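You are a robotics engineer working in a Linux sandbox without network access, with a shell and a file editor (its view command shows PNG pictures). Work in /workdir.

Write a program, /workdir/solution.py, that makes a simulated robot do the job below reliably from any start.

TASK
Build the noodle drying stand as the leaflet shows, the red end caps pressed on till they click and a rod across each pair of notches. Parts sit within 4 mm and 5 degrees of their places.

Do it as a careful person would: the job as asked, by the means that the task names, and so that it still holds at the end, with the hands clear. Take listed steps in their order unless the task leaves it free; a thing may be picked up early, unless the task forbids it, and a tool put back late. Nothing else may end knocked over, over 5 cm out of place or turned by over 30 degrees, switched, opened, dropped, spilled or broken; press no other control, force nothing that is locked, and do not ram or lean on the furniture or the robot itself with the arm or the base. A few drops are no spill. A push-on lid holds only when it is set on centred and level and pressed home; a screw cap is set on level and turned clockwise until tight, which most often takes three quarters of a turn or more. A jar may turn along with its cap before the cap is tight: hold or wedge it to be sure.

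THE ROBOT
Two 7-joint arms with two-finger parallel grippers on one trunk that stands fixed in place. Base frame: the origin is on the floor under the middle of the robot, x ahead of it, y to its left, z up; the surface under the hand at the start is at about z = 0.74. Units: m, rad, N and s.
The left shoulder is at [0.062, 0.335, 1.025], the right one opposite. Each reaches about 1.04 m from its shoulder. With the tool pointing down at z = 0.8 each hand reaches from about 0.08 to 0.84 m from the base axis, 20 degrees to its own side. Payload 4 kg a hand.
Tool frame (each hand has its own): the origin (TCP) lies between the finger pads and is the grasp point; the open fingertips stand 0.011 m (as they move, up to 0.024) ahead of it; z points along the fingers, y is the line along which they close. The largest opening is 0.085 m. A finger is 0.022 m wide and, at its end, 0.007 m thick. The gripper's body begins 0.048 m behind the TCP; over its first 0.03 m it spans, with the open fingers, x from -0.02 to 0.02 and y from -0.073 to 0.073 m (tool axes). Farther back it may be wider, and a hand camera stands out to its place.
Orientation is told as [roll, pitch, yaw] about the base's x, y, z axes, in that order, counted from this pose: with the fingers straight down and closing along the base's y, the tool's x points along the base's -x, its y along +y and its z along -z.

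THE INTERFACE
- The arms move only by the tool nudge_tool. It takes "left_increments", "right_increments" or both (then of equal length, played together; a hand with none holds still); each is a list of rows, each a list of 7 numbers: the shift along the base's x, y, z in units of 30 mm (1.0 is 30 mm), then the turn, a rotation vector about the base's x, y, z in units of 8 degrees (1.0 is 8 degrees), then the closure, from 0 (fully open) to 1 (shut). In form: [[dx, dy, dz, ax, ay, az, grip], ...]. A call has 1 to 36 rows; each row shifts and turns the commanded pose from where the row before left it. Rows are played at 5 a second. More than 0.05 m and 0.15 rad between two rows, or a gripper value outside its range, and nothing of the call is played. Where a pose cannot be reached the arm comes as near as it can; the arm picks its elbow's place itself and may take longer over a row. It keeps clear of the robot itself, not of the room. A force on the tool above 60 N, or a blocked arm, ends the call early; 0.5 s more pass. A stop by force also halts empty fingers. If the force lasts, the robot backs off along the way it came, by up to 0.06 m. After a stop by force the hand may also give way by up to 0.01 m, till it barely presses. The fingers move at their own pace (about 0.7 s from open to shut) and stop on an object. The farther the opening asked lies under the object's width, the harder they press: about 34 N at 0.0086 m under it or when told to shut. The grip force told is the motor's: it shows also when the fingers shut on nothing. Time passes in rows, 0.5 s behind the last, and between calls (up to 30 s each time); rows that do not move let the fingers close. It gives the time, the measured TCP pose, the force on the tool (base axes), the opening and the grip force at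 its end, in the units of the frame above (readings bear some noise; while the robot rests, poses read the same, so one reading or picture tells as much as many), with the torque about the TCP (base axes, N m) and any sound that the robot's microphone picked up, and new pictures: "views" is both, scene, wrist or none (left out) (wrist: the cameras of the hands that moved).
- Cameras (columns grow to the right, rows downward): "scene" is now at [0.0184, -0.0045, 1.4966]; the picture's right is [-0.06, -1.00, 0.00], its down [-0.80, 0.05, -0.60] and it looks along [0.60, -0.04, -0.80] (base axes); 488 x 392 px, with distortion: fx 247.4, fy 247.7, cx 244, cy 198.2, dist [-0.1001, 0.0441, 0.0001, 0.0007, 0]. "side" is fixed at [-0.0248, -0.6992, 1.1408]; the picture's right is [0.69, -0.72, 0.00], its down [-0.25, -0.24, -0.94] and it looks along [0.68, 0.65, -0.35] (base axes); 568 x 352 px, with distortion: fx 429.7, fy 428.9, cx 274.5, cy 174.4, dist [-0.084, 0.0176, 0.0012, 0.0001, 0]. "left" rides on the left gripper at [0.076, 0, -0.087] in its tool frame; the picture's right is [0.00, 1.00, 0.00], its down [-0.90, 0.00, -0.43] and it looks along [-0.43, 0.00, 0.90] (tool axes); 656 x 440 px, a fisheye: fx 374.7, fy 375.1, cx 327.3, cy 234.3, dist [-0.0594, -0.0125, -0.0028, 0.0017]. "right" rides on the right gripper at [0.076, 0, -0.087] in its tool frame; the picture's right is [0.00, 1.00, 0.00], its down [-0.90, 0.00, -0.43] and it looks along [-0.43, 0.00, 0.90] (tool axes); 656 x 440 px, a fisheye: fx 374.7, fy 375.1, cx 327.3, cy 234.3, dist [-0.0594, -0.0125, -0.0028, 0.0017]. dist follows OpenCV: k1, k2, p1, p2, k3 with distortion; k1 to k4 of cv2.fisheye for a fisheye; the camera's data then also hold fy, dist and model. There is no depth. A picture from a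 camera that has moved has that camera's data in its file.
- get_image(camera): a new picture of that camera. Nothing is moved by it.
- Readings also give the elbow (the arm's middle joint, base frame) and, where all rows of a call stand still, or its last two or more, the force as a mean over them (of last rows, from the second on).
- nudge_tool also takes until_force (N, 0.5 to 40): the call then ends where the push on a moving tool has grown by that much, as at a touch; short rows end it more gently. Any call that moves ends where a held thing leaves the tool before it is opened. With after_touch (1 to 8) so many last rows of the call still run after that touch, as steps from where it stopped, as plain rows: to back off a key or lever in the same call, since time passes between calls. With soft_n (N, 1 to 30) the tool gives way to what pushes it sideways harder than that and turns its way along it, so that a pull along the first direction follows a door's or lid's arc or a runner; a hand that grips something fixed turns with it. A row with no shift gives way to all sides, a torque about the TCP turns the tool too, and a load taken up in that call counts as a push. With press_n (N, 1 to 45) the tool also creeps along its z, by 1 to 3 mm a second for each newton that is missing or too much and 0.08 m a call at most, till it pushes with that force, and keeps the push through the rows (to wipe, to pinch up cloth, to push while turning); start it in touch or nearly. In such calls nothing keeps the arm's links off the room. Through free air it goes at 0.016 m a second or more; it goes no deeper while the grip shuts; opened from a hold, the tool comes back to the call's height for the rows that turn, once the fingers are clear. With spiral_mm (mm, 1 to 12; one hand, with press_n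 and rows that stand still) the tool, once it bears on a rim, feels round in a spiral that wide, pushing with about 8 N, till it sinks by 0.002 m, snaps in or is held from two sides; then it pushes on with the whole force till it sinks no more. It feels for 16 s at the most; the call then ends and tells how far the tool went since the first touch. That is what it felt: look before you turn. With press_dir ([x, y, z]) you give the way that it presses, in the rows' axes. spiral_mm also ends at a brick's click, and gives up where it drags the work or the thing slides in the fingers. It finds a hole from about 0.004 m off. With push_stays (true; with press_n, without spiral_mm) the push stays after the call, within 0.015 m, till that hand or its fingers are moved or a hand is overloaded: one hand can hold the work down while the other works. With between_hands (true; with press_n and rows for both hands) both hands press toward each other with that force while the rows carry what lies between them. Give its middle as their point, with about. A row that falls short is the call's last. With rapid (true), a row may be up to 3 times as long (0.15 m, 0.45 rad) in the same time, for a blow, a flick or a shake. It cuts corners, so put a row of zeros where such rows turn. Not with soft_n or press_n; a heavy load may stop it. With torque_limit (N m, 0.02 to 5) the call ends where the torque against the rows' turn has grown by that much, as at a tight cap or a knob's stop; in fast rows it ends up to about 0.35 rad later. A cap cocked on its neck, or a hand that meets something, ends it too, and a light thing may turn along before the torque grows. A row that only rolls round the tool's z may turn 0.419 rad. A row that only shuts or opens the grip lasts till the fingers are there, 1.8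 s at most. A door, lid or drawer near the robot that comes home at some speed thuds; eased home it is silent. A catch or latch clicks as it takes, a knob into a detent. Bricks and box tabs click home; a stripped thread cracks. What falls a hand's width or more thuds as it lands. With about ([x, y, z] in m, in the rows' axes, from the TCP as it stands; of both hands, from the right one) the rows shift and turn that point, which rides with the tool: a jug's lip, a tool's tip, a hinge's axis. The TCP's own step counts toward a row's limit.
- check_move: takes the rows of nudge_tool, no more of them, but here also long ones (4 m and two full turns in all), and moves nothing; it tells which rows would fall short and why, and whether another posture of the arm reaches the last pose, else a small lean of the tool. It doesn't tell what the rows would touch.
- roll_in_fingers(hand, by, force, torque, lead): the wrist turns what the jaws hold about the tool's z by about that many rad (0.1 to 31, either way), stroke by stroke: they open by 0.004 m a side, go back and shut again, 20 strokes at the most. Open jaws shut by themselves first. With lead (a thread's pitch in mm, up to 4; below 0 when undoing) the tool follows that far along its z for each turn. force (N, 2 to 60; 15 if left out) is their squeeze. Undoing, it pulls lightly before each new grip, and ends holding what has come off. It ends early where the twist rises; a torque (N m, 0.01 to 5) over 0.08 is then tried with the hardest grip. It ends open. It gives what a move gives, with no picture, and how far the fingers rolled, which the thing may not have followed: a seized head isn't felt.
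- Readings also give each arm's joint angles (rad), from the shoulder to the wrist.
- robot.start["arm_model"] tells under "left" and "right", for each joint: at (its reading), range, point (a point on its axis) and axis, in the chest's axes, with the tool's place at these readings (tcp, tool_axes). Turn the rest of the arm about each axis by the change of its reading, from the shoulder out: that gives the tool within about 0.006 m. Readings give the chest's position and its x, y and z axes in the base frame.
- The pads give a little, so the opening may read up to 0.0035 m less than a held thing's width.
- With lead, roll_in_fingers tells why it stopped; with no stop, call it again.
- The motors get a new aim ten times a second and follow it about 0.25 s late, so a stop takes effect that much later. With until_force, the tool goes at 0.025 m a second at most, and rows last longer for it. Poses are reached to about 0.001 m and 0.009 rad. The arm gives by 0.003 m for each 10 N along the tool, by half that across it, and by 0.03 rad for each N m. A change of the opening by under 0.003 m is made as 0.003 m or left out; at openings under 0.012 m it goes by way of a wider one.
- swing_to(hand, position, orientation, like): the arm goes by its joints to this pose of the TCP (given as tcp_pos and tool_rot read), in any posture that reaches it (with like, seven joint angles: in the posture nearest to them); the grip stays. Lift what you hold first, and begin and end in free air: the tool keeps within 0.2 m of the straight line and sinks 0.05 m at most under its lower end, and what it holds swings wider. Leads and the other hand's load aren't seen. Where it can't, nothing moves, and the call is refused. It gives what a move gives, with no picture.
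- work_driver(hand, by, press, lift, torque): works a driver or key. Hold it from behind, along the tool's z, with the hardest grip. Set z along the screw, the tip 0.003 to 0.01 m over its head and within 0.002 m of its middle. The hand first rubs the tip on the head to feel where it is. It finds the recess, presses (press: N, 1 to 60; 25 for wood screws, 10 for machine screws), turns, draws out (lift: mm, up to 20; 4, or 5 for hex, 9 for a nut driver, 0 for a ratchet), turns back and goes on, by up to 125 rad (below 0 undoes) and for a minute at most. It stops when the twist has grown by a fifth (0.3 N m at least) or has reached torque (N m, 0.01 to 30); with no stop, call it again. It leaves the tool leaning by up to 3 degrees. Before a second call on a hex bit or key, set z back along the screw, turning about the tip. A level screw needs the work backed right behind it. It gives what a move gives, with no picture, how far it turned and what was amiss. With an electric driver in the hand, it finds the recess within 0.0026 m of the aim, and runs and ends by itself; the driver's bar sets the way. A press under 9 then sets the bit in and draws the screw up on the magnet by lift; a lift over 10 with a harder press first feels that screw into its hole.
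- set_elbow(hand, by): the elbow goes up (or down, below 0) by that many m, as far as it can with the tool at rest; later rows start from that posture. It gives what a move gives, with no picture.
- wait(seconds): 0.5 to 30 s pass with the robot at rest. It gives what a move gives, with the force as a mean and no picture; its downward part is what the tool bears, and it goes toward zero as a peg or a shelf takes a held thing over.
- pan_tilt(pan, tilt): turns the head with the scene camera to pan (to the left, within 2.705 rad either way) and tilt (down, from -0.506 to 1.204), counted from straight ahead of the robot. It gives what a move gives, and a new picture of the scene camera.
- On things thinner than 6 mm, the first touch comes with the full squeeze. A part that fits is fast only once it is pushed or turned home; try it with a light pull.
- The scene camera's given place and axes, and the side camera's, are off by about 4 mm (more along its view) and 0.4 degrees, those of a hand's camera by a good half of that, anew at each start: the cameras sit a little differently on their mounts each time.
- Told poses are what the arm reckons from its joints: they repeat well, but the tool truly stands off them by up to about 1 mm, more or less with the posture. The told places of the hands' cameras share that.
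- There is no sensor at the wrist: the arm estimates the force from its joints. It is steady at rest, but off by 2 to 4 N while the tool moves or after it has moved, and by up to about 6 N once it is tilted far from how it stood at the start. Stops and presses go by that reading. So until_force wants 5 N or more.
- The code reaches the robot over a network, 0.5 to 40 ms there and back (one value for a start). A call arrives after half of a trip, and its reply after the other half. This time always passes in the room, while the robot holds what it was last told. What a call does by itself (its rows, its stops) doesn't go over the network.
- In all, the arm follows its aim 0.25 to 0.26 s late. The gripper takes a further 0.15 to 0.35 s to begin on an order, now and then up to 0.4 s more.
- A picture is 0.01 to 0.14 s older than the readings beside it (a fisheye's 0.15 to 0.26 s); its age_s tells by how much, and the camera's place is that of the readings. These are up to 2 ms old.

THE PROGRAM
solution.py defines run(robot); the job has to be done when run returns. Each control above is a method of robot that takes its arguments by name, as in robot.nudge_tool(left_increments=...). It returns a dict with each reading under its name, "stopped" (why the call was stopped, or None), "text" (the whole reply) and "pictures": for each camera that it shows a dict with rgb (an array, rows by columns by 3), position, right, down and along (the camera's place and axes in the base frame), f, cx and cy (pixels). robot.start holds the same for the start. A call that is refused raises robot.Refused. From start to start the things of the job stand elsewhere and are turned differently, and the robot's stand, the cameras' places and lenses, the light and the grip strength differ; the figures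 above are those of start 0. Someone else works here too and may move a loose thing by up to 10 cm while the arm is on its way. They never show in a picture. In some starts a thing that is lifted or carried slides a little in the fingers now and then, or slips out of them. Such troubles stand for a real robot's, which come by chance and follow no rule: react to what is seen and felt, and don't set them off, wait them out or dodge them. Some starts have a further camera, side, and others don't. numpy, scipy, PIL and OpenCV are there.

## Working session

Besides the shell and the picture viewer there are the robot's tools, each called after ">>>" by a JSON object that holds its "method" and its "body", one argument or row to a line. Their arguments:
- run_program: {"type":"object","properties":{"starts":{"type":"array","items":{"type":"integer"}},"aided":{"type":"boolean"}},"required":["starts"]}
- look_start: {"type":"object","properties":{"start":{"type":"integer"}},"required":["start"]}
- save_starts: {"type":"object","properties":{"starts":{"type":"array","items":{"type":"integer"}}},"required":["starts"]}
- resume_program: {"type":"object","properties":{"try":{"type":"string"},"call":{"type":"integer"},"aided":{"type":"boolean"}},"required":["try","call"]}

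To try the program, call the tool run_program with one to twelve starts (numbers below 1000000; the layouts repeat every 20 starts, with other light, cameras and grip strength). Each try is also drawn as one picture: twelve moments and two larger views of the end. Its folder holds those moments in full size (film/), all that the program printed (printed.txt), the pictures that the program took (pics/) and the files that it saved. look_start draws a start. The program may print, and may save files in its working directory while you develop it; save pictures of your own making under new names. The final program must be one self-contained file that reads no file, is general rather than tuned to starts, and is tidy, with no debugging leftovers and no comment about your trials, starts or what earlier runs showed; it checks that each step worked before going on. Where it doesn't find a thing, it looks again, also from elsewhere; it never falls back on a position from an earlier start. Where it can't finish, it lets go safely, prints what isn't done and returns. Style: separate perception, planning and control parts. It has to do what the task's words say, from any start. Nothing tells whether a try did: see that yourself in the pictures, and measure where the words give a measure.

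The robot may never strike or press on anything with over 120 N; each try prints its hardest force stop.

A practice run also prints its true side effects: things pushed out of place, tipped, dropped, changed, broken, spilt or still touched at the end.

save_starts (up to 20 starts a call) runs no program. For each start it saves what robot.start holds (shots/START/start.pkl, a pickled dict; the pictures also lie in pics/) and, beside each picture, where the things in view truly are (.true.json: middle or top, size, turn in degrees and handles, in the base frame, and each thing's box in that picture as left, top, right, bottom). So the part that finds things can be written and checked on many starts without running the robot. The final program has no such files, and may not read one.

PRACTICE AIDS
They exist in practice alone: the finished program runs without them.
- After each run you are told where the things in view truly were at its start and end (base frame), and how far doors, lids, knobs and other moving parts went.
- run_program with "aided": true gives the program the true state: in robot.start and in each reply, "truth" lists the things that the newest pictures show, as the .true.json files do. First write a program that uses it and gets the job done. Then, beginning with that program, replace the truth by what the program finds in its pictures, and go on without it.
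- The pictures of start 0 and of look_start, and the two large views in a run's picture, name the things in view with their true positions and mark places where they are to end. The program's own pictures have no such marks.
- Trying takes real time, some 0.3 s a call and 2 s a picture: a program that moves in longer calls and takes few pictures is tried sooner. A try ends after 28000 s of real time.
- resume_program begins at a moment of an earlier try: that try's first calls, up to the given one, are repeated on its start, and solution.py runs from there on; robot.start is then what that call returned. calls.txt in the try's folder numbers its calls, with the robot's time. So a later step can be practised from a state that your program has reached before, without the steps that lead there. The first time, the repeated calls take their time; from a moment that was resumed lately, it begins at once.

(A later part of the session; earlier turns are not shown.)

```bash
cd /workdir && cat src/1_geometry.py && cat ed.py && cat src/dev.py
```

```text
"""Build the noodle drying stand: posts, rails, clicked caps, rods.

The file has five parts: geometry, perception, planning, control and the job.
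Units are m, rad and N; poses are in the robot's base frame unless told otherwise.
"""
import functools
import itertools

import cv2
import numpy as np
from scipy.spatial import Delaunay, cKDTree
from scipy.spatial.transform import Rotation

# =============================================================================
# Geometry: poses, solids and the shapes of the kit and of the hand
# =============================================================================

X, Y, UP = np.eye(3)
FINGERS_DOWN = np.diag([-1.0, 1.0, -1.0])
SIDE = {"left": 1, "right": -1}
FULL_OPENING = 0.085
NOMINAL_TABLE = 0.74
RACK_TOP = NOMINAL_TABLE + 0.032    # a standing post is hidden up to here by its rack or by the base

BASE_SIZE = np.array([0.160, 0.284, 0.030])
HOLE_X, HOLE_Y, HOLE_RADIUS, HOLE_DEPTH = 0.060, 0.122, 0.0082, 0.025
POST_LENGTH, POST_RADIUS = 0.183, 0.008
PIN_LENGTH, PIN_RADIUS, PIN_TIP_RADIUS = 0.033, 0.005, 0.0025
RAIL_LENGTH, RAIL_WIDTH, RAIL_HEIGHT = 0.276, 0.022, 0.020
NOTCHES = np.arange(-2.5, 3) * 0.036
NOTCH_WIDTH, NOTCH_MOUTH, NOTCH_DEPTH = 0.014, 0.017, 0.008
CAP_LENGTH, CAP_RADIUS, CAP_ROUNDING = 0.022, 0.011, 0.005
ROD_LENGTH, ROD_RADIUS = 0.190, 0.006
LEAFLET_WIDTH, LEAFLET_HEIGHT, LEAFLET_LEAN = 0.420, 0.297, 0.436


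def unit(v):
    return v / (np.linalg.norm(v, axis=-1, keepdims=True) + 1e-12)


def turn(vector):
    """The rotation matrix of a rotation vector."""
    return Rotation.from_rotvec(vector).as_matrix()


def turn_vector(matrix):
    return Rotation.from_matrix(matrix).as_rotvec()


def wrap(angle):
    return (angle + np.pi) % (2 * np.pi) - np.pi


def heading(angle):
    return np.array([np.cos(angle), np.sin(angle), 0.0])


def axes_along(z, x=UP):
    """Axes with the given z, and with x as near to the given x as it can be."""
    z = unit(np.asarray(z, float))
    y = np.cross(z, x)
    y = unit(y if np.linalg.norm(y) > 1e-6 else np.cross(z, X))
    return np.column_stack([np.cross(y, z), y, z])


def tool_axes(lean, yaw):
    """Fingers down, turned about the vertical by yaw, then leant by a level rotation vector."""
    return turn(lean) @ turn(yaw * UP) @ FINGERS_DOWN


def lean_and_yaw(axes):
    """The inverse of tool_axes."""
    hinge = np.cross(-UP, axes[:, 2])
    lean = unit(hinge) * np.arctan2(np.linalg.norm(hinge), -axes[2, 2])
    level = turn(-lean) @ axes @ FINGERS_DOWN
    return lean, np.arctan2(level[1, 0], level[0, 0])


class Pose:
    """A place p and axes R (as columns)."""

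    def __init__(self, p=(0, 0, 0), R=np.eye(3)):
        self.p, self.R = np.array(p, float), np.array(R, float)

    def __matmul__(self, other):
        return Pose(self.map(other.p), self.R @ other.R)

    @property
    def axis(self):
        return self.R[:, 2]

    def inverse(self):
        return Pose(-self.p @ self.R, self.R.T)

    def map(self, points):
        return np.asarray(points) @ self.R.T + self.p

    def unmap(self, points):
        return (np.asarray(points) - self.p) @ self.R

    def shifted(self, vector):
        return Pose(self.p + vector, self.R)

    def spun(self, vector):
        """Turned about its own axes."""
        return Pose(self.p, self.R @ turn(vector))


class Solid:
    """A box, or a cylinder along its z, given by its half sizes."""

    def __init__(self, pose, half, is_round=False):
        self.pose, self.half, self.is_round = pose, np.array(half, float), is_round

    def placed(self, pose):
        return Solid(pose @ self.pose, self.half, self.is_round)

    def distance(self, points):
        """Signed distance from each point to the surface."""
        q = self.pose.unmap(points)
        if self.is_round:
            parts = [np.hypot(q[:, 0], q[:, 1]) - self.half[0], np.abs(q[:, 2]) - self.half[2]]
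        else:
            parts = [np.abs(q[:, i]) - self.half[i] for i in range(3)]
        outside = np.sqrt(sum(np.maximum(d, 0) ** 2 for d in parts))
        return outside + np.minimum(functools.reduce(np.maximum, parts), 0)

    def hides(self, eye, points, margin=0.0):
        """Whether the solid, grown by margin, lies between the eye and each point."""
        start = self.pose.unmap(eye)
        ray = self.pose.unmap(points) - start + 1e-12
        half = self.half + margin
        low, high = (-half - start) / ray, (half - start) / ray
        enter, leave = np.minimum(low, high), np.maximum(low, high)
        if self.is_round:
            a, b = ray[:, 0] ** 2 + ray[:, 1] ** 2, ray[:, :2] @ start[:2]
            root = np.sqrt(np.maximum(b * b - a * (start[:2] @ start[:2] - half[0] ** 2), 0))
            enter[:, 0], leave[:, 0] = (-b - root) / a, (-b + root) / a
        return np.maximum(enter.max(1), 0) < np.minimum(leave.min(1), 1)

    def skin(self, step):
        """Points on the surface, about step apart."""
        ticks = [np.linspace(-h, h, int(np.ceil(2 * h / step)) + 1) for h in self.half]
        grid = np.stack(np.meshgrid(*ticks, indexing="ij"), -1).reshape(-1, 3)
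        grid = grid[(np.abs(grid) > self.half - 1e-9).any(1)]
        if self.is_round:
            radial = grid[:, :2]
            grid[:, :2] = unit(radial) * np.abs(radial).max(1, keepdims=True)
        return self.pose.map(grid)


def box(xs, ys, zs):
    bounds = np.sort([xs, ys, zs], axis=1)
    return Solid(Pose(bounds.mean(1)), np.diff(bounds)[:, 0] / 2)


def cylinder(radius, z0, z1):
    return Solid(Pose((0, 0, (z0 + z1) / 2)), (radius, radius, (z1 - z0) / 2), True)


def both(size):
    return -size / 2, size / 2


def rail_teeth(notch_width):
    """The stretches along a rail that are not cut by a notch."""
    cuts = np.add.outer(NOTCHES, both(notch_width)).ravel()
    return np.r_[-RAIL_LENGTH / 2, cuts, RAIL_LENGTH / 2].reshape(-1, 2)


SHOULDER = POST_LENGTH / 2 - PIN_LENGTH
NOTCH_FLOOR = RAIL_HEIGHT / 2 - NOTCH_DEPTH

# A part's z runs along its length, towards a post's pin and a cap's closed end.
# A rail's notches open towards its x. The leaflet stands on its origin and leans to its x.
SOLIDS = {
    "base": [box(*map(both, BASE_SIZE))],
    "post": [cylinder(POST_RADIUS, -POST_LENGTH / 2, SHOULDER),
             cylinder(PIN_RADIUS, SHOULDER, POST_LENGTH / 2)],
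    "rail": [box((-RAIL_HEIGHT / 2, NOTCH_FLOOR), both(RAIL_WIDTH), both(RAIL_LENGTH))]
    + [box(both(RAIL_HEIGHT), both(RAIL_WIDTH), tooth) for tooth in rail_teeth(NOTCH_WIDTH)],
    "cap": [cylinder(CAP_RADIUS, *both(CAP_LENGTH))],
    "rod": [cylinder(ROD_RADIUS, *both(ROD_LENGTH))],
    "leaflet": [box((0, 0.003), both(LEAFLET_WIDTH), (0, LEAFLET_HEIGHT))
                .placed(Pose(R=turn(LEAFLET_LEAN * Y)))],
}
THICKNESS = {"post": 2 * POST_RADIUS, "rail": RAIL_WIDTH, "cap": 2 * CAP_RADIUS, "rod": 2 * ROD_RADIUS}
LENGTH = {"post": POST_LENGTH, "rail": RAIL_LENGTH, "cap": CAP_LENGTH, "rod": ROD_LENGTH}


def seats():
    """Where each part belongs, in the base's own frame, in the leaflet's order."""
    foot = BASE_SIZE[2] / 2 - HOLE_DEPTH
    rail = foot + POST_LENGTH - PIN_LENGTH + RAIL_HEIGHT / 2
    corners = [(x, y) for y in (HOLE_Y, -HOLE_Y) for x in (HOLE_X, -HOLE_X)]
    return {
        "post": [Pose((x, y, foot + POST_LENGTH / 2)) for x, y in corners],
        "rail": [Pose((x, 0, rail), axes_along(Y)) for x in (HOLE_X, -HOLE_X)],
        "cap": [Pose((x, y, rail + (RAIL_HEIGHT + CAP_LENGTH) / 2)) for x, y in corners],
        "rod": [Pose((0, y, rail + NOTCH_FLOOR + ROD_RADIUS), axes_along(X)) for y in NOTCHES],
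    }


SEATS = seats()
ORDER = [(kind, number) for kind in SEATS for number in range(len(SEATS[kind]))]


class Body:
    """A thing of a known kind at a pose. A base also has the seats, (kind, number), that are filled."""

    def __init__(self, kind, pose, filled=()):
        self.kind, self.pose, self.filled = kind, pose, tuple(filled)

    def at(self, pose):
        return Body(self.kind, pose, self.filled)

    def without(self, seat):
        return Body(self.kind, self.pose, [other for other in self.filled if other != seat])

    def including(self, seat):
        return Body(self.kind, self.pose, self.without(seat).filled + (seat,))

    def seated(self, seat):
        """The part that belongs in a seat of this base."""
        return Body(seat[0], self.pose @ SEATS[seat[0]][seat[1]])

    def pieces(self):
        return [Body(self.kind, self.pose)] + [self.seated(seat) for seat in self.filled]

    def solids(self):
        return [solid.placed(piece.pose) for piece in self.pieces() for solid in SOLIDS[piece.kind]]

    def distance(self, points):
        return np.min([solid.distance(points) for solid in self.solids()], axis=0)


def solids_of(bodies):
    return [solid for body in bodies for solid in body.solids()]


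# The hand in its tool frame, as (solid, spacing of its test points).
HAND_BODY = [
    (box(both(0.060), both(0.084), (-0.100, -0.046)), 0.010),
    (cylinder(0.040, -0.250, -0.100), 0.016),
    (cylinder(0.050, -0.360, -0.250), 0.024),
    (box((0.030, 0.097), both(0.040), (-0.115, -0.082)), 0.010),
    (box((0.030, 0.075), both(0.094), (-0.170, -0.115)), 0.014),
    (box((-0.060, -0.030), both(0.030), (-0.118, -0.082)), 0.012),
]
FINGER_WIDTH = 0.022
PINCH = 0.016 * UP          # about where the pads hold a part
CAMERA_PLACE, CAMERA_AIM = np.array([0.076, 0, -0.087]), np.array([-0.34, 0, 0.94])


def fingertip(opening):
    """How far ahead of the TCP the fingers end."""
    return 0.024 - 0.013 * (opening / FULL_OPENING) ** 3


def finger_solids(opening_mm):
    gap, tip = opening_mm / 2000, fingertip(opening_mm / 1000)
    return [solid for s in (1, -1) for solid in (
        (box(both(FINGER_WIDTH), (s * gap, s * (gap + 0.007)), (tip - 0.006, tip)), 0.004),
        (box(both(FINGER_WIDTH), (s * gap, s * (gap + 0.013)), (tip - 0.036, tip - 0.006)), 0.005),
        (box(both(0.040), (s * gap, s * (gap + 0.032)), (tip - 0.054, tip - 0.036)), 0.007),
        (box(both(0.040), (s * max(gap, 0.014), s * (gap + 0.040)), (-0.050, tip - 0.054)), 0.008),
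        (box(both(0.040), (s * 0.040, s * max(0.068, gap + 0.032)), (-0.095, -0.050)), 0.010),
    )]


SOLIDS["hand"] = [solid for solid, _ in HAND_BODY + finger_solids(30)]


@functools.lru_cache(None)
def hand_points(opening_mm):
    """Points on the hand, and for each the margin that its spacing calls for."""
    skins = [(solid.skin(step), step) for solid, step in HAND_BODY + finger_solids(opening_mm)]
    margins = [np.full(len(skin), max(0.7 * step - 0.0035, 0)) for skin, step in skins]
    return np.vstack([skin for skin, _ in skins]), np.concatenate(margins)


@functools.lru_cache(None)
def part_points(kind):
    return np.vstack([solid.skin(0.008) for solid in SOLIDS[kind]])


def millimetres(width):
    return int(round(width * 1000))

class Ed:
    def __init__(s,f): s.f=f; s.p=open(f).read()
    def rep(s,a,b):
        assert s.p.count(a)==1,(s.p.count(a),a)
        s.p=s.p.replace(a,b); return s
    def between(s,a,b,new):
        assert s.p.count(a)==1,(s.p.count(a),a)
        i=s.p.index(a); j=s.p.index(b,i) if b else len(s.p); s.p=s.p[:i]+new+s.p[j:]; return s
    def save(s): open(s.f,'w').write(s.p)


# ======================= DEV WRAPPER (not part of the final program) =======================
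import pickle, time, traceback, sys, io, contextlib
LOG, TXT = [], []
class D: truth = {}; t = 0; tag = ''; job = None; n = 0; calls = 0
KIND = {'noodle rod': 'rod', 'notched rail': 'rail', 'post': 'post', 'red end cap': 'cap', 'wooden base': 'base'}
def say(*a): TXT.append('%6.1f c%d ' % (D.t, D.calls) + ' '.join(str(np.round(x, 3).tolist()) if isinstance(x, np.ndarray) else str(x) for x in a))
def mm(v): return np.round(np.asarray(v) * 1e3, 1).tolist()
def terr(b):
    c = [t for t in D.truth.get('now', []) if KIND.get(t['name']) == b.kind]
    if not c: return ''
    t = min(c, key=lambda t: np.linalg.norm(b.pose.p - t['centre']))
    return 'terr %s tilt %s' % (mm(b.pose.p - t['centre']), t['tilt'])
class Spy:
    def __init__(s, r): s.r = r; s.start = r.start; s.Refused = r.Refused
    def __getattr__(s, n):
        def f(**k):
            o = getattr(s.r, n)(**k); D.calls += 1; D.t = o.get('time_s', D.t)
            if o.get('truth'): D.truth['now'] = o['truth']
            x = [l[:150] for l in o['text'].split('\n') if l.startswith('heard') or 'out of reach' in l or 'fell short' in l]
            if n == 'nudge_tool':
                h = 'left' if 'left_increments' in k else 'right'
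                if x or o['stopped'] or 'until_force' in k or 'press_n' in k: say('   ', h, len(k[h + '_increments']), o[h + '_tcp_pos'], 'F', o[h + '_force'], 'w', o[h + '_grip_width'], (o['stopped'] or '')[:70], x or '')
            elif n != 'get_image': say('   ', n, x or '')
            if n in ('get_image', 'pan_tilt'): D.pic = dict(list(o['pictures'].values())[0])
            return o
        return f
def after(owner, name, post=None, pre=None):
    get = (lambda: owner[name]) if isinstance(owner, dict) else (lambda: getattr(owner, name))
    old = get()
    def new(*a, **k):
        if pre: pre(*a, **k)
        t = time.process_time(); r = old(*a, **k)
        if post: post(r, time.process_time() - t, *a, **k)
        return r
    owner.__setitem__(name, new) if isinstance(owner, dict) else setattr(owner, name, new)
def _look(v, dt, arm):
    d = D.pic; d['rgb'] = cv2.imencode('.jpg', d['rgb'], [1, 95])[1]; b = D.job.bench
    pk = lambda x: x and (x.kind, x.pose.p, x.pose.R, x.filled)
    v.idx = len(LOG)
    LOG.append(dict(t='pic', tag=D.tag, cam=arm.hand, pic=d, pose=(v.tool.p, v.tool.R), w=v.opening, truth=D.truth.get('now'), mount=arm.mount, colour=arm.table_colour,
                    load=pk(arm.load), bodies=[pk(x) for x in b.bodies()], table=b.table, q=arm.posture.joints, views=None))
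    say('  look', v.idx, D.tag, arm.hand)
after(Arm, 'look', _look)
def tag(t):
    def f(*a, **k): D.tag = t
    return f
def tl(T): l, y = lean_and_yaw(T.R); return 'at %s lean %s yaw %.1f' % (np.round(T.p, 3).tolist(), np.round(l[:2], 2).tolist(), y)
after(Job, 'take_views', pre=tag('survey'))
after(Job, 'pick', pre=lambda s, arm, part, stop: (tag('pick ' + part.kind)(), say('PICK', arm.hand, part.kind, part.pose.p, part.pose.axis, tl(stop.tool), 'out', stop.way_out, 'q', np.round(arm.posture.joints, 1))))
after(Job, 'choose', lambda r, dt, s, parts, carry, bound: r and say('  choose %.1fs' % dt, bound))
after(Job, 'line_up', lambda r, dt, s, arm, seat, stop: say('  lined up', tl(r.tool)), lambda s, arm, seat, stop: tag('hover %s%d' % seat)())
after(Job, 'lower', lambda r, dt, s, arm, stop: (say('  lower', r, 'off', mm(arm.tool.p - stop.tool.p)), tag('done')()))
after(Job, 'learn_camera', lambda r, dt, s, arm: say('CAM', mm(arm.mount), terr(s.bench.stand)))
after(Job, 'press_home', pre=lambda s, seat: say('PRESS', seat))
after(Job, 'hand_over', lambda r, dt, s, g, h: say('PASSED', g.hand, tl(g.tool), '->', tl(r.tool)), lambda s, g, h: (tag('pass')(), say('PASS', g.hand, mm(g.load.pose.p), g.load.pose.axis)))
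after(Job, 'drag', lambda r, dt, *a: say('DRAGGED', r))
after(Job, 'ease_down', pre=lambda s, arm, g: say('EASE', mm(arm.load.pose.p), arm.load.pose.axis))
after(Job, 'set_down', pre=lambda s, arm, g, *a: say('SETDOWN', len(g), *a))
def _load(f, dt, load, v):
    if f is None: return say('  load UNCLEAR')
    p = v.tool.inverse() @ f.pose
    say('  load %.2f %.2f n%d' % (f.sides, f.ends, f.count), mm(p.p - load.pose.p), 'rot %.1f' % np.degrees(turn_vector(p.R @ load.pose.R.T)[1]), terr(f.body), '%.1fs' % dt)
after(globals(), 'fit_load', _load)
def _fit(f, dt, body, views, *a, **k):
    who = sys._getframe(2).f_code.co_name
    if who in ('grasp', 'check_seat', 'refit_stand') and (len(views) == 1 or f.sides > 0.5 or who == 'refit_stand'):
        say('  %s %s %.2f %.2f n%d' % (who, body.kind, f.sides, f.ends, f.count), mm(f.pose.p - body.pose.p), 'rot %.1f' % np.degrees(pose_gaps(f.pose, body.pose)[1]), terr(f.body) if len(views) == 1 else '')
after(globals(), 'fit_body', _fit)
def _survey(r, dt, b, views):
    say('SURVEY %.1fs' % dt, r, [v.idx for v in views], 'filled', len(b.stand.filled), 'lacking', [b.lacking(k) for k in SEATS], [(p.kind, np.round(p.pose.p, 3).tolist(), round(float(p.pose.axis[2]), 1)) for p in b.loose if p.kind == (D.job.open_seats() or [[0]])[0][0]])
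after(Bench, 'survey', _survey)
after(Job, '__init__', lambda r, dt, s, robot: setattr(D, 'job', s))
_run = run
def run(robot):
    global print
    real = print; out = []
    def print(*a): say('PRINT', *a); out.append(' '.join(a).replace('Looking again: ', ''))
    t = time.process_time()
    try: _run(Spy(robot))
    except Exception: TXT.append(traceback.format_exc()); out.append(traceback.format_exc()[-500:])
    finally:
        pickle.dump(LOG, open('log.pkl', 'wb')); open('full.txt', 'w').write('\n'.join(TXT))
    real(' | '.join(out)[-700:], 'cpu %.0f' % (time.process_time() - t), 'pics', len(LOG))
```

```bash
cd /workdir && sed -n 1,480p src/2_perception.py
```

```text
# =============================================================================
# Perception: cameras, fitting the shapes' edges to pictures, finding things
# =============================================================================

EDGE_CONTRAST = 0.030       # least change of colour per pixel, over the brightness, at an edge
DARK_FRINGE = 0.0003        # the width of a cap's border that is too dark to show red
WIDE_REACHES = (12, 8, 6, 4, 2)     # pixels within which edges are sought, round by round, from a rough pose
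GOOD_FIT, SURE_FIT = 0.6, 0.75      # shares of a body's visible edges that the pictures show

# How far a fitted pose may stray from the expected one: shifts, then turns.
LYING_FLAT = np.array([0.01, 0.01, 0.0004, 0.003, 0.003, 0.1])          # about the room's axes
LYING_ANYHOW = np.array([0.01, 0.01, 0.01, 0.1, 0.1, 0.1])
UNDISTURBED = np.array([0.004, 0.004, 0.0006, 0.006, 0.006, 0.03])
SEATED = np.array([0.003, 0.003, 0.0015, 0.01, 0.01, 0.02])
AS_GRASPED = np.array([0.002, 0.0015, 0.0002, 0.004, 0.008, 0.004])     # about the tool's axes
SAGGED = np.array([0.002, 0.0015, 0.003, 0.01, 0.02, 0.01])
SLID = np.array([0.004, 0.0015, 0.004, 0.01, 0.05, 0.01])
HELD_OUT = np.array([0.003, 0.003, 0.001, 0.015, 0.015, 0.02])
MOUNT_ERROR = np.array([0.002, 0.002, 0.003, 0.004, 0.004, 0.004])
ARM_ERROR = np.array([0.0004, 0.0004, 0.0004, 0.001, 0.001, 0.001])
TABLE_ERROR, TABLE_AS_TOLD = 0.01, 0.0003       # the latter once the table is seen to be about as high as told
SEAT_TOLERANCE = {"post": (0.004, 0.06), "rail": (0.004, 0.04), "cap": (0.005, 0.1), "rod": (0.003, 0.06)}

CAP_LEVELS = (0, 0.03, 0.015, 0.175)    # heights over the table on which caps are looked for
CLUTTER_HEIGHT = 0.06
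MATERIAL = {"post": "tan", "rail": "brown", "cap": "red", "rod": "pale"}
BARREL = {"post": POST_LENGTH - PIN_LENGTH, "rail": RAIL_LENGTH, "rod": ROD_LENGTH}     # lengths of even thickness


class View:
    """A picture with its camera. A hand's picture also has that hand's pose and opening."""

    def __init__(self, picture, tool=None, opening=0.0):
        u, _, vt = np.linalg.svd(np.column_stack([picture[k] for k in ("right", "down", "along")]))
        self.told = self.pose = Pose(picture["position"], u @ vt)
        self.focal = np.array([picture["f"], picture.get("fy", picture["f"])])
        self.centre = np.array([picture["cx"], picture["cy"]])
        self.dist = np.r_[picture.get("dist", []), np.zeros(5)]
        self.fisheye = picture.get("model") == "fisheye"
        self.rgb = cv2.GaussianBlur(np.asarray(picture["rgb"], np.float32), (0, 0), 0.6)
        self.tool, self.opening = tool, opening
        self.materials = {}

    def remount(self, error):
        """Correct the camera's told pose by a shift and a turn about its own axes."""
        self.pose = self.told @ Pose(error[:3], turn(error[3:6]))
        for stale in ("unblocked", "segments"):
            self.__dict__.pop(stale, None)
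        return self

    def project(self, points):
        q, k = self.pose.unmap(points), self.dist
        x, y, z = q[..., 0], q[..., 1], q[..., 2]
        if self.fisheye:
            r = np.hypot(x, y) + 1e-12
            t = np.minimum(np.arctan2(r, z), 1.3)
            scale = t * np.polyval([k[3], k[2], k[1], k[0], 1], t * t) / r
            u, v = x * scale, y * scale
        else:
            x, y = x / np.maximum(z, 1e-3), y / np.maximum(z, 1e-3)
            r2 = x * x + y * y
            scale = np.polyval([k[4], k[1], k[0], 1], r2)
            u = x * scale + 2 * k[2] * x * y + k[3] * (r2 + 2 * x * x)
            v = y * scale + 2 * k[3] * x * y + k[2] * (r2 + 2 * y * y)
        return np.stack([u, v], -1) * self.focal + self.centre

    def in_frame(self, pixels, border=3):
        size = np.array(self.rgb.shape[1::-1])
        return ((pixels > border) & (pixels < size - 1 - border)).all(-1)

    def sample(self, pixels, image=None):
        """The picture's values at a two-dimensional array of pixel places."""
        pixels = np.clip(pixels, -9999, 9999).astype(np.float32)
        return cv2.remap(self.rgb if image is None else image, pixels[..., 0], pixels[..., 1],
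                         cv2.INTER_LINEAR, borderMode=cv2.BORDER_REPLICATE)

    def hidden(self, points, solids, margin):
        """Which of the points lie behind one of the solids."""
        hidden = np.zeros(len(points), bool)
        if len(points) and len(solids):
            rays = unit(points - self.pose.p)
            centres = np.array([solid.pose.p for solid in solids]) - self.pose.p
            radii = np.linalg.norm([solid.half for solid in solids], axis=1) + margin
            misses = (centres ** 2).sum(1) - (rays @ centres.T).max(0) ** 2
            for solid in itertools.compress(solids, misses < radii ** 2):
                hidden |= solid.hides(self.pose.p, points, margin)
        return hidden

    def redness(self):
        """A picture in which a cap's outline shows but its shading does not."""
        red, green = self.rgb[..., 0], self.rgb[..., 1]
        return np.dstack([200 * np.clip((red - green) / (red + green + 20), 0, 0.5), np.full_like(red, 100)])

    def gradient(self):
        """The relative change of the brightness per pixel, to the right and downward."""
        return np.dstack(np.gradient(np.log(cv2.GaussianBlur(self.rgb.mean(-1), (0, 0), 0.8) + 20))[::-1])

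    def clear_of(self, solids, margin):
        """One where none of the solids, grown by a margin in pixels, is in the picture, else zero."""
        mask = np.ones(self.rgb.shape[:2], np.float32)
        for solid in solids:
            skin = solid.skin(0.01)
            skin = skin[self.pose.unmap(skin)[:, 2] > 0.03]
            if len(skin) > 2:
                cv2.fillConvexPoly(mask, cv2.convexHull(self.project(skin).astype(np.int32)), 0)
        return cv2.erode(mask, np.ones((2 * margin + 1,) * 2, np.uint8))

    def unblocked(self):
        """One where the hand's own fingers are not in the picture, else zero."""
        fingers = finger_solids(millimetres(self.opening)) if self.tool else ()
        return self.clear_of([solid.placed(self.tool) for solid, _ in fingers], 4)

    def segments(self):
        """The picture's straight edges, each as the rays through its two ends."""
        u, v = np.meshgrid(np.arange(-480, 481), np.arange(-330, 331))
        flat = self.sample(self.project(self.pose.map(np.dstack([u, v, np.full(u.shape, self.focal[0])]))))
        grey = np.clip(110 * np.log((flat[..., 1:].mean(-1) + 30) / 30), 0, 255).astype(np.uint8)
        lines = cv2.createLineSegmentDetector(cv2.LSD_REFINE_STD, quant=1.0).detect(grey)[0]
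        ends = (np.zeros(0) if lines is None else lines).reshape(-1, 2, 2) - (480, 330)
        rays = unit(np.dstack([ends, np.full((len(ends), 2), self.focal[0])])) @ self.pose.R.T
        return rays[np.linalg.norm(rays[:, 0] - rays[:, 1], axis=1) > 0.04]

    def between_fingers(self, points):
        return self.tool is not None and np.abs(self.tool.unmap(points)[:, 1]) < self.opening / 2 + 0.0015

    def shows(self, pixels):
        free = self.sample(pixels.reshape(-1, pixels.shape[-2], 2), self.unblocked) > 0.99
        return self.in_frame(pixels) & free.reshape(pixels.shape[:-1])


# ---- the edges of the shapes: rows of (point, direction, whether it marks an end) ----

def line_edge(a, b, step=0.006, end=False):
    a, b = np.array(a, float), np.array(b, float)
    count = max(int(np.linalg.norm(b - a) / step), 1)
    points = a + np.outer((np.arange(count) + 0.5) / count, b - a)
    return np.c_[points, np.tile(unit(b - a), (count, 1)), np.full(count, end)]


def ring_edge(pose, radius, count=20, end=True):
    angles = np.linspace(0, 2 * np.pi, count, endpoint=False)
    spokes = np.c_[np.cos(angles), np.sin(angles), 0 * angles]
    return np.c_[pose.map(radius * spokes), np.cross(UP, spokes) @ pose.R.T, np.full(count, end)]


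def loop_edge(corners, step, end=False):
    return np.vstack([line_edge(a, b, step, end) for a, b in zip(corners, np.roll(corners, -1, 0))])


def flank_edges(radius, z0, z1, eye, step=0.006):
    """The two lines along which a cylinder turns away from the eye."""
    middle = np.arctan2(eye[1], eye[0])
    spread = np.arccos(min(radius / np.hypot(eye[0], eye[1]), 1))
    flanks = [radius * heading(middle + s * spread) for s in (1, -1)]
    return np.vstack([line_edge(f + z0 * UP, f + z1 * UP, step) for f in flanks])


@functools.lru_cache(None)
def cap_surface():
    """Points on a cap's rim and on its rounded end."""
    radius, bends = CAP_RADIUS - DARK_FRINGE, np.linspace(0, np.pi / 2, 6)
    rings = zip(np.r_[-CAP_LENGTH / 2, CAP_LENGTH / 2 - CAP_ROUNDING * (1 - np.sin(bends))],
                np.r_[radius, radius - CAP_ROUNDING * (1 - np.cos(bends))])
    return np.vstack([ring_edge(Pose(z * UP), r, 48)[:, :3] for z, r in rings])


def cap_outline(eye, count=40):
    """Evenly spaced points on a cap's outline as seen from the eye. Every other one counts as an end."""
    sight = Pose(eye, axes_along(-eye))
    seen = sight.unmap(cap_surface())
    flat = seen[:, :2] / seen[:, 2:]
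    hull = cv2.convexHull(flat.astype(np.float32), returnPoints=False)[:, 0]
    hull = np.r_[hull, hull[0]]
    way = np.r_[0, np.cumsum(np.linalg.norm(np.diff(flat[hull], axis=0), axis=1))]
    marks = np.linspace(0, way[-1], count, endpoint=False)
    outline = np.column_stack([np.interp(marks, way, values) for values in np.c_[cap_surface(), flat][hull].T])
    directions = unit(np.roll(outline[:, 3:], -1, 0) - np.roll(outline[:, 3:], 1, 0)) @ sight.R.T[:2]
    return np.c_[outline[:, :3], directions, np.arange(count) % 2]


SQUARE = np.array([(1, 1), (1, -1), (-1, -1), (-1, 1)])


@functools.lru_cache(None)
def fixed_edges(kind):
    if kind == "base":
        top = np.c_[SQUARE, np.ones(4)] * BASE_SIZE / 2
        holes = [ring_edge(Pose((x * HOLE_X, y * HOLE_Y, top[0, 2])), HOLE_RADIUS) for x, y in SQUARE]
        return np.vstack([loop_edge(top, 0.008), *holes])
    if kind == "leaflet":
        sheet = np.c_[np.zeros(4), SQUARE * (LEAFLET_WIDTH / 2, LEAFLET_HEIGHT / 2) + (0, LEAFLET_HEIGHT / 2)]
        return loop_edge(sheet @ turn(LEAFLET_LEAN * Y).T, 0.01)
    if kind == "rail":
        h, w, l, teeth = RAIL_HEIGHT / 2, RAIL_WIDTH / 2, RAIL_LENGTH / 2, rail_teeth(NOTCH_MOUTH)
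        edges = [line_edge((-h, s * w, -l), (-h, s * w, l)) for s in (1, -1)]
        edges += [line_edge((h, s * w, a), (h, s * w, b)) for s in (1, -1) for a, b in teeth]
        edges += [line_edge((h, -w, z), (h, w, z), end=True) for z in teeth.ravel()[1:-1]]
        for s in (1, -1):
            edges.append(loop_edge(np.c_[SQUARE * (h, w), np.full(4, s * l)], 0.004, True))
            edges += [ring_edge(Pose((x, 0, s * HOLE_Y), axes_along(X)), 0.0055, 12) for x in (h, -h)]
        return np.vstack(edges)
    rings = {
        "post": [(-POST_LENGTH / 2, POST_RADIUS), (SHOULDER, POST_RADIUS), (POST_LENGTH / 2, PIN_TIP_RADIUS)],
        "rod": [(z, ROD_RADIUS) for z in both(ROD_LENGTH)],
    }
    return np.vstack([ring_edge(Pose(z * UP), radius) for z, radius in rings[kind]])


def edges_from(eye, piece):
    """A piece's fixed edges and its flanks as seen from the eye, in the room's frame."""
    eye = piece.pose.unmap(eye)
    edges = [cap_outline(eye) if piece.kind == "cap" else fixed_edges(piece.kind)]
    if piece.kind in ("post", "rod"):
        for solid in SOLIDS[piece.kind]:
            z0, z1 = solid.pose.p[2] - solid.half[2], solid.pose.p[2] + solid.half[2]
            edges.append(flank_edges(solid.half[0], z0 + 0.002, z1 - 0.003, eye, min(0.006, (z1 - z0) / 10)))
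    edges = np.vstack(edges)
    edges = np.c_[piece.pose.map(edges[:, :3]), edges[:, 3:6] @ piece.pose.R.T, edges[:, 6]]
    return edges[edges[:, 2] > RACK_TOP] if piece.kind == "post" and is_upright(piece) else edges


def visible_edges(view, body, others):
    """The body's edge points that the view can see, with their directions and end marks."""
    edges = np.vstack([edges_from(view.pose.p, piece) for piece in body.pieces()])
    edges = edges[np.abs((unit(edges[:, :3] - view.pose.p) * edges[:, 3:6]).sum(1)) < 0.9 + (edges[:, 6] == 0)]
    pixels = view.project(edges[:, :3])
    edges = edges[view.shows(pixels) | view.in_frame(pixels) & view.between_fingers(edges[:, :3])]
    if body.kind != "cap":
        edges = edges[~view.hidden(edges[:, :3], body.solids(), -0.0004)]
    edges = edges[~view.hidden(edges[:, :3], others, 0.0008)]
    return edges[:, :3], edges[:, 3:6], edges[:, 6] > 0


def edge_normals(view, points, directions):
    return unit(view.project(points + 0.001 * directions) - view.project(points))[:, ::-1] * (1, -1)


def edge_profiles(view, image, points, directions, offsets):
    """Each edge point's normal in the picture, and the image's change and level along that normal."""
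    pixels, normals = view.project(points), edge_normals(view, points, directions)
    along = normals[:, ::-1] * (1, -1)
    steps = np.r_[offsets[0] - 1, offsets[0] - 0.5, offsets, offsets[-1] + 0.5, offsets[-1] + 1]
    places = pixels[:, None] + steps[:, None] * normals[:, None]
    colours = sum(view.sample(places + a * along[:, None], image) for a in (-1.5, 0, 1.5)) / 3
    change = np.linalg.norm(colours[:, 4:] - colours[:, :-4], axis=2) / 2
    return normals, change, np.linalg.norm(colours[:, 2:-2], axis=2) + 40


class Matches:
    """For each visible edge point of a body, the picture's edge within reach (pixels) of it."""

    def __init__(self, view, body, others, reach):
        self.view, self.slack = view, 0.0008 if body.kind == "cap" else 0.0005
        self.points, directions, self.ends = visible_edges(view, body, others)
        self.found = np.zeros(len(self.points), bool)
        self.offsets = np.zeros(len(self.points))
        self.normals = np.zeros((len(self.points), 2))
        if not len(self.points):
            return
        steps = np.arange(-reach - 0.5, reach + 0.6, 0.5)
        image = view.redness if body.kind == "cap" else view.rgb
        self.normals, change, level = edge_profiles(view, image, self.points, directions, steps)
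        before, here, after = change[:, :-2], change[:, 1:-1], change[:, 2:]
        contrast = here / level[:, 1:-1]
        peaks = (here >= before) & (here > after) & (contrast > EDGE_CONTRAST)
        merit = peaks * np.sqrt(contrast) * np.exp(-(steps[1:-1] / reach) ** 2)
        best = np.arange(len(merit)), merit.argmax(1)
        curve = np.minimum(before[best] + after[best] - 2 * here[best], -1e-6)
        self.found = peaks[best]
        self.offsets = (steps[1:-1][best[1]] + 0.25 * (before[best] - after[best]) / curve) * self.found

    def hits(self):
        """Which points have their edge close by, once the whole picture is shifted to suit them."""
        normals = self.normals * self.found[:, None]
        shift = robust_step(normals, self.offsets, np.zeros(2), np.full(2, 0.7), 3.0)
        slack = self.slack * self.view.focal[0] / np.linalg.norm(self.points - self.view.pose.p, axis=1)
        return self.found & (np.abs(self.offsets - normals @ shift) < np.maximum(slack, 1.2))

    def slopes(self, frame):
        """How the offsets shrink as the body shifts along, and turns about, the frame's axes."""
        pixels = self.view.project(self.points)
        push = np.column_stack([((self.view.project(self.points + 1e-4 * a) - pixels) * self.normals).sum(1)
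                                for a in np.eye(3)]) * self.found[:, None] / 1e-4
        return np.c_[push @ frame.R, np.cross(self.points - frame.p, push) @ frame.R]


def robust_step(slopes, offsets, so_far, leeway, reach):
    """The step that best removes the offsets, heedless of stray ones, with so_far + step in the leeway."""
    step = np.zeros(len(leeway))
    for softness in (reach, reach / 2, reach / 3, reach / 3):
        weighted = slopes.T / (1 + ((offsets - slopes @ step) / softness) ** 2) ** 2
        step = np.linalg.solve(weighted @ slopes + np.diag(leeway ** -2.0),
                               weighted @ offsets - so_far / leeway ** 2)
    return step


class Fit:
    """A body at its fitted pose, and how well the pictures bear that out."""

    def __init__(self, body, views, others):
        self.body, self.pose = body, body.pose
        matches = [Matches(view, body, others, 3.0) for view in views]
        hits = np.concatenate([m.hits() for m in matches])
        ends = np.concatenate([m.ends for m in matches])
        self.count = len(hits)
        self.sides = hits[~ends].sum() / ((~ends).sum() + 1)
        self.ends = (hits[ends].sum() + 1.5) / (ends.sum() + 3)
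        self.support = 0.6 * self.sides + 0.4 * self.ends

    @property
    def good(self):
        return self.support > GOOD_FIT and self.sides > 0.52 and self.ends > 0.4


def fit_body(body, views, others=(), leeway=UNDISTURBED, axes=np.eye(3), reaches=(6, 4, 2, 2)):
    """Shift and turn a body, within the leeway about the given axes, till its edges match."""
    def moved(x):
        return Pose(body.pose.p + axes @ x[:3], turn(axes @ x[3:]) @ body.pose.R)

    x = np.zeros(6)
    for reach in reaches:
        start = moved(x)
        matches = [Matches(view, body.at(start), others, reach) for view in views]
        slopes = np.vstack([m.slopes(Pose(start.p, axes)) for m in matches])
        x = x + robust_step(slopes, np.concatenate([m.offsets for m in matches]), x, leeway, reach)
    return Fit(body.at(moved(x)), views, others)


def most_convincing(fits):
    """The fit that explains the most edges and claims the fewest that are not there. The first is favoured."""
    return max(fits, key=lambda fit: (fit.support - 0.5 + 0.03 * (fit is fits[0])) * fit.count, default=None)


def scan(body, views, others):
    """A long body, moved to where its edges are strongest: each end across and up, then all of it along."""
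    def pairs(reach):
        return np.array(list(itertools.product(np.linspace(-reach, reach, 13), repeat=2)))

    across = unit(np.cross(body.pose.axis, UP))
    slides = np.repeat(np.linspace(-0.04, 0.04, 41)[:, None], 2, axis=1)
    length = LENGTH[body.kind]
    for way, shifts in ((across, pairs(0.012)), (body.pose.axis, slides), (UP, pairs(0.015)), (across, pairs(0.006))):
        score = -50 * np.abs(shifts).sum(1)
        for view in views:
            points, directions, _ = visible_edges(view, body, others)
            if len(points):
                along = body.pose.unmap(points)[:, 2] / length
                places = points + (shifts @ [0.5 - along, 0.5 + along])[..., None] * way
                slopes = view.sample(view.project(places), view.gradient) * edge_normals(view, points, directions)
                score += ramp(np.abs(slopes.sum(-1)), 0.01, 0.06).sum(1)
        tail, head = shifts[score.argmax()]
        body = body.at(Pose(body.pose.p + (tail + head) / 2 * way,
                            axes_along(length * body.pose.axis + (head - tail) * way, body.pose.R[:, 0])))
    return body


# ---- coarse finding, on maps of level planes ----

class Plan:
    """A square grid on the table, about a centre."""

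    def __init__(self, centre, radius, step):
        self.step, self.size = step, 2 * int(radius / step) + 1
        self.centre = np.array([centre[0], centre[1], 0])

    def points(self, z, angle=0.0):
        """The grid at a height, turned by the angle: rows run along that heading."""
        ticks = (np.arange(self.size) - self.size // 2) * self.step
        return (self.centre + z * UP + ticks[None, :, None] * heading(angle)
                + ticks[:, None, None] * heading(angle + np.pi / 2))

    def turned(self, image, angle):
        """A map made on the unturned grid, as on the grid turned by the angle."""
        warp = cv2.getRotationMatrix2D((self.size // 2, self.size // 2), np.degrees(angle), 1)
        return cv2.warpAffine(image, warp, (self.size, self.size))

    def place(self, row, column, z, angle=0.0):
        u, v = (column - self.size // 2) * self.step, (row - self.size // 2) * self.step
        return self.centre + z * UP + u * heading(angle) + v * heading(angle + np.pi / 2)

    def mean(self, image, length, width):
        return cv2.blur(image, tuple(2 * int(d / self.step / 2) + 1 for d in (length, width)))

    def peaks(self, score, spacing, least, most):
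        """(score, row, column) of the highest separate peaks."""
        tops = score >= cv2.dilate(score, np.ones((2 * int(spacing / self.step) + 1,) * 2, np.uint8))
        rows, columns = np.nonzero(tops & (score > least))
        return sorted(zip(score[rows, columns], rows, columns), reverse=True)[:most]


def ramp(value, low, high):
    return np.clip((value - low) / (high - low), 0, 1).astype(np.float32)


def colour_map(view, points):
    """The view's colours at a grid of points, and where it shows them."""
    pixels = view.project(points)
    return view.sample(pixels), view.shows(pixels)


def table_colour(views, base):
    """The table's colour, as the views' camera sees it to both sides of the base."""
    grid = Plan(base.p, 0.3, 0.005).points(base.p[2] - BASE_SIZE[2] / 2)
    outside = np.abs(base.unmap(grid)[..., :2]) - BASE_SIZE[:2] / 2
    beside = (outside[..., 0] < 0) & (outside[..., 1] > 0.02)
    maps = [colour_map(view, grid) for view in views]
    colours = np.vstack([colours[shown & beside] for colours, shown in maps])
    low, high = np.percentile(colours[:, 0], (20, 50))
    return np.median(colours[(colours[:, 0] >= low) & (colours[:, 0] <= high)], axis=0)


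def materials(rgb, table):
    """How much each pixel looks like each material, by its colour against the table's."""
    bright, green, blue = np.moveaxis(np.log((rgb + 4) / (table + 4)), -1, 0)
    red, blue = bright - green, blue - green
    wood = np.maximum(ramp(bright, -0.1, 0.1) * ramp(-blue, 0.07, 0.14), ramp(bright, 0.6, 0.7) * (blue < 0))
    coloured = ramp(np.hypot(red, blue), 0.25, 0.3) * ramp(np.maximum(bright, green), 0.1, 0.3)
    pale = ramp(bright, 0.4, 0.6) * ramp(-red, 0.0, 0.03) * ramp(-blue, -0.07, -0.02)
    slopes = np.linalg.norm([np.gradient(c) for c in np.moveaxis(np.log(rgb + 30), -1, 0)], axis=(0, 1))
    return {
        "edge": ramp(cv2.dilate(slopes, np.ones((3, 3))), 0.02, 0.12),
        "pale": pale,
        "tan": wood * (1 - pale) * (red < 0.35),
        "brown": wood * ramp(red, 0.05, 0.1) * (red < 0.35),
        "red": ramp(red, 0.35, 0.55) * ramp(-blue, -0.45, -0.3) * ramp(bright, -1.0, -0.7),
        "white": ramp(green, 0.5, 0.7) * ramp(blue - red, 0.1, 0.2),
        "thing": np.maximum(wood, coloured),
    }


def share(views, points, material, blockers=()):
    """For a grid of points, the share of the views showing them that see the material there."""
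    pixels = [view.project(points) for view in views]
    shown = np.array([view.shows(p) for view, p in zip(views, pixels)])
    seen = shown * np.array([view.sample(p, view.materials[material]) for view, p in zip(views, pixels)])
    if blockers:
        where = seen.sum(0) > 1
        shown[:, where] &= ~np.array([view.hidden(points[where], blockers, 0) for view in views])
    return ((shown * seen).sum(0) / np.maximum(shown.sum(0), 2)).astype(np.float32)


def shading_slopes(views, points):
    """On a grid of points, the views' mean change of brightness from row to row and column to column."""
    total = count = 0
    for view in views:
        colours, shown = colour_map(view, points)
        slopes = np.dstack(np.gradient(np.log(colours.sum(-1) + 30)))
        total, count = total + shown[..., None] * slopes, count + shown[..., None]
    return (total / np.maximum(count, 2)).astype(np.float32)


def find_base(view):
    """The base's rough pose: the oblong of its size that is warmest in colour against its border."""
    plan = Plan((0.52, 0), 0.6, 0.004)
    top = NOMINAL_TABLE + BASE_SIZE[2]
    colours, shown = colour_map(view, plan.points(top))
    warmth = (colours[..., 0] - colours[..., 2]) * shown
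    candidates = []
    for angle in np.radians(np.arange(-90, 90, 3)):
        image = plan.turned(warmth, angle)
        score = 2 * plan.mean(image, *BASE_SIZE[:2]) - plan.mean(image, *BASE_SIZE[:2] + 0.04)
        row, column = np.unravel_index(score.argmax(), score.shape)
        place = plan.place(row, column, top - BASE_SIZE[2] / 2, angle)
        candidates.append((score.max(), Pose(place, turn(angle * UP))))
    return max(candidates, key=lambda c: c[0])[1]


def find_leaflet(views, base):
    """The leaflet behind the base, from the line along which its white foot meets the table."""
    plan, table = Plan(base.p, 0.5, 0.004), base.p[2] - BASE_SIZE[2] / 2
    white = share(views, plan.points(table), "white")
    ahead = np.arctan2(base.R[1, 0], base.R[0, 0])
    candidates = []
    for angle in ahead + np.radians(np.arange(-20, 21)):
        strips = plan.mean(plan.turned(white, angle), 0.008, LEAFLET_WIDTH)
```

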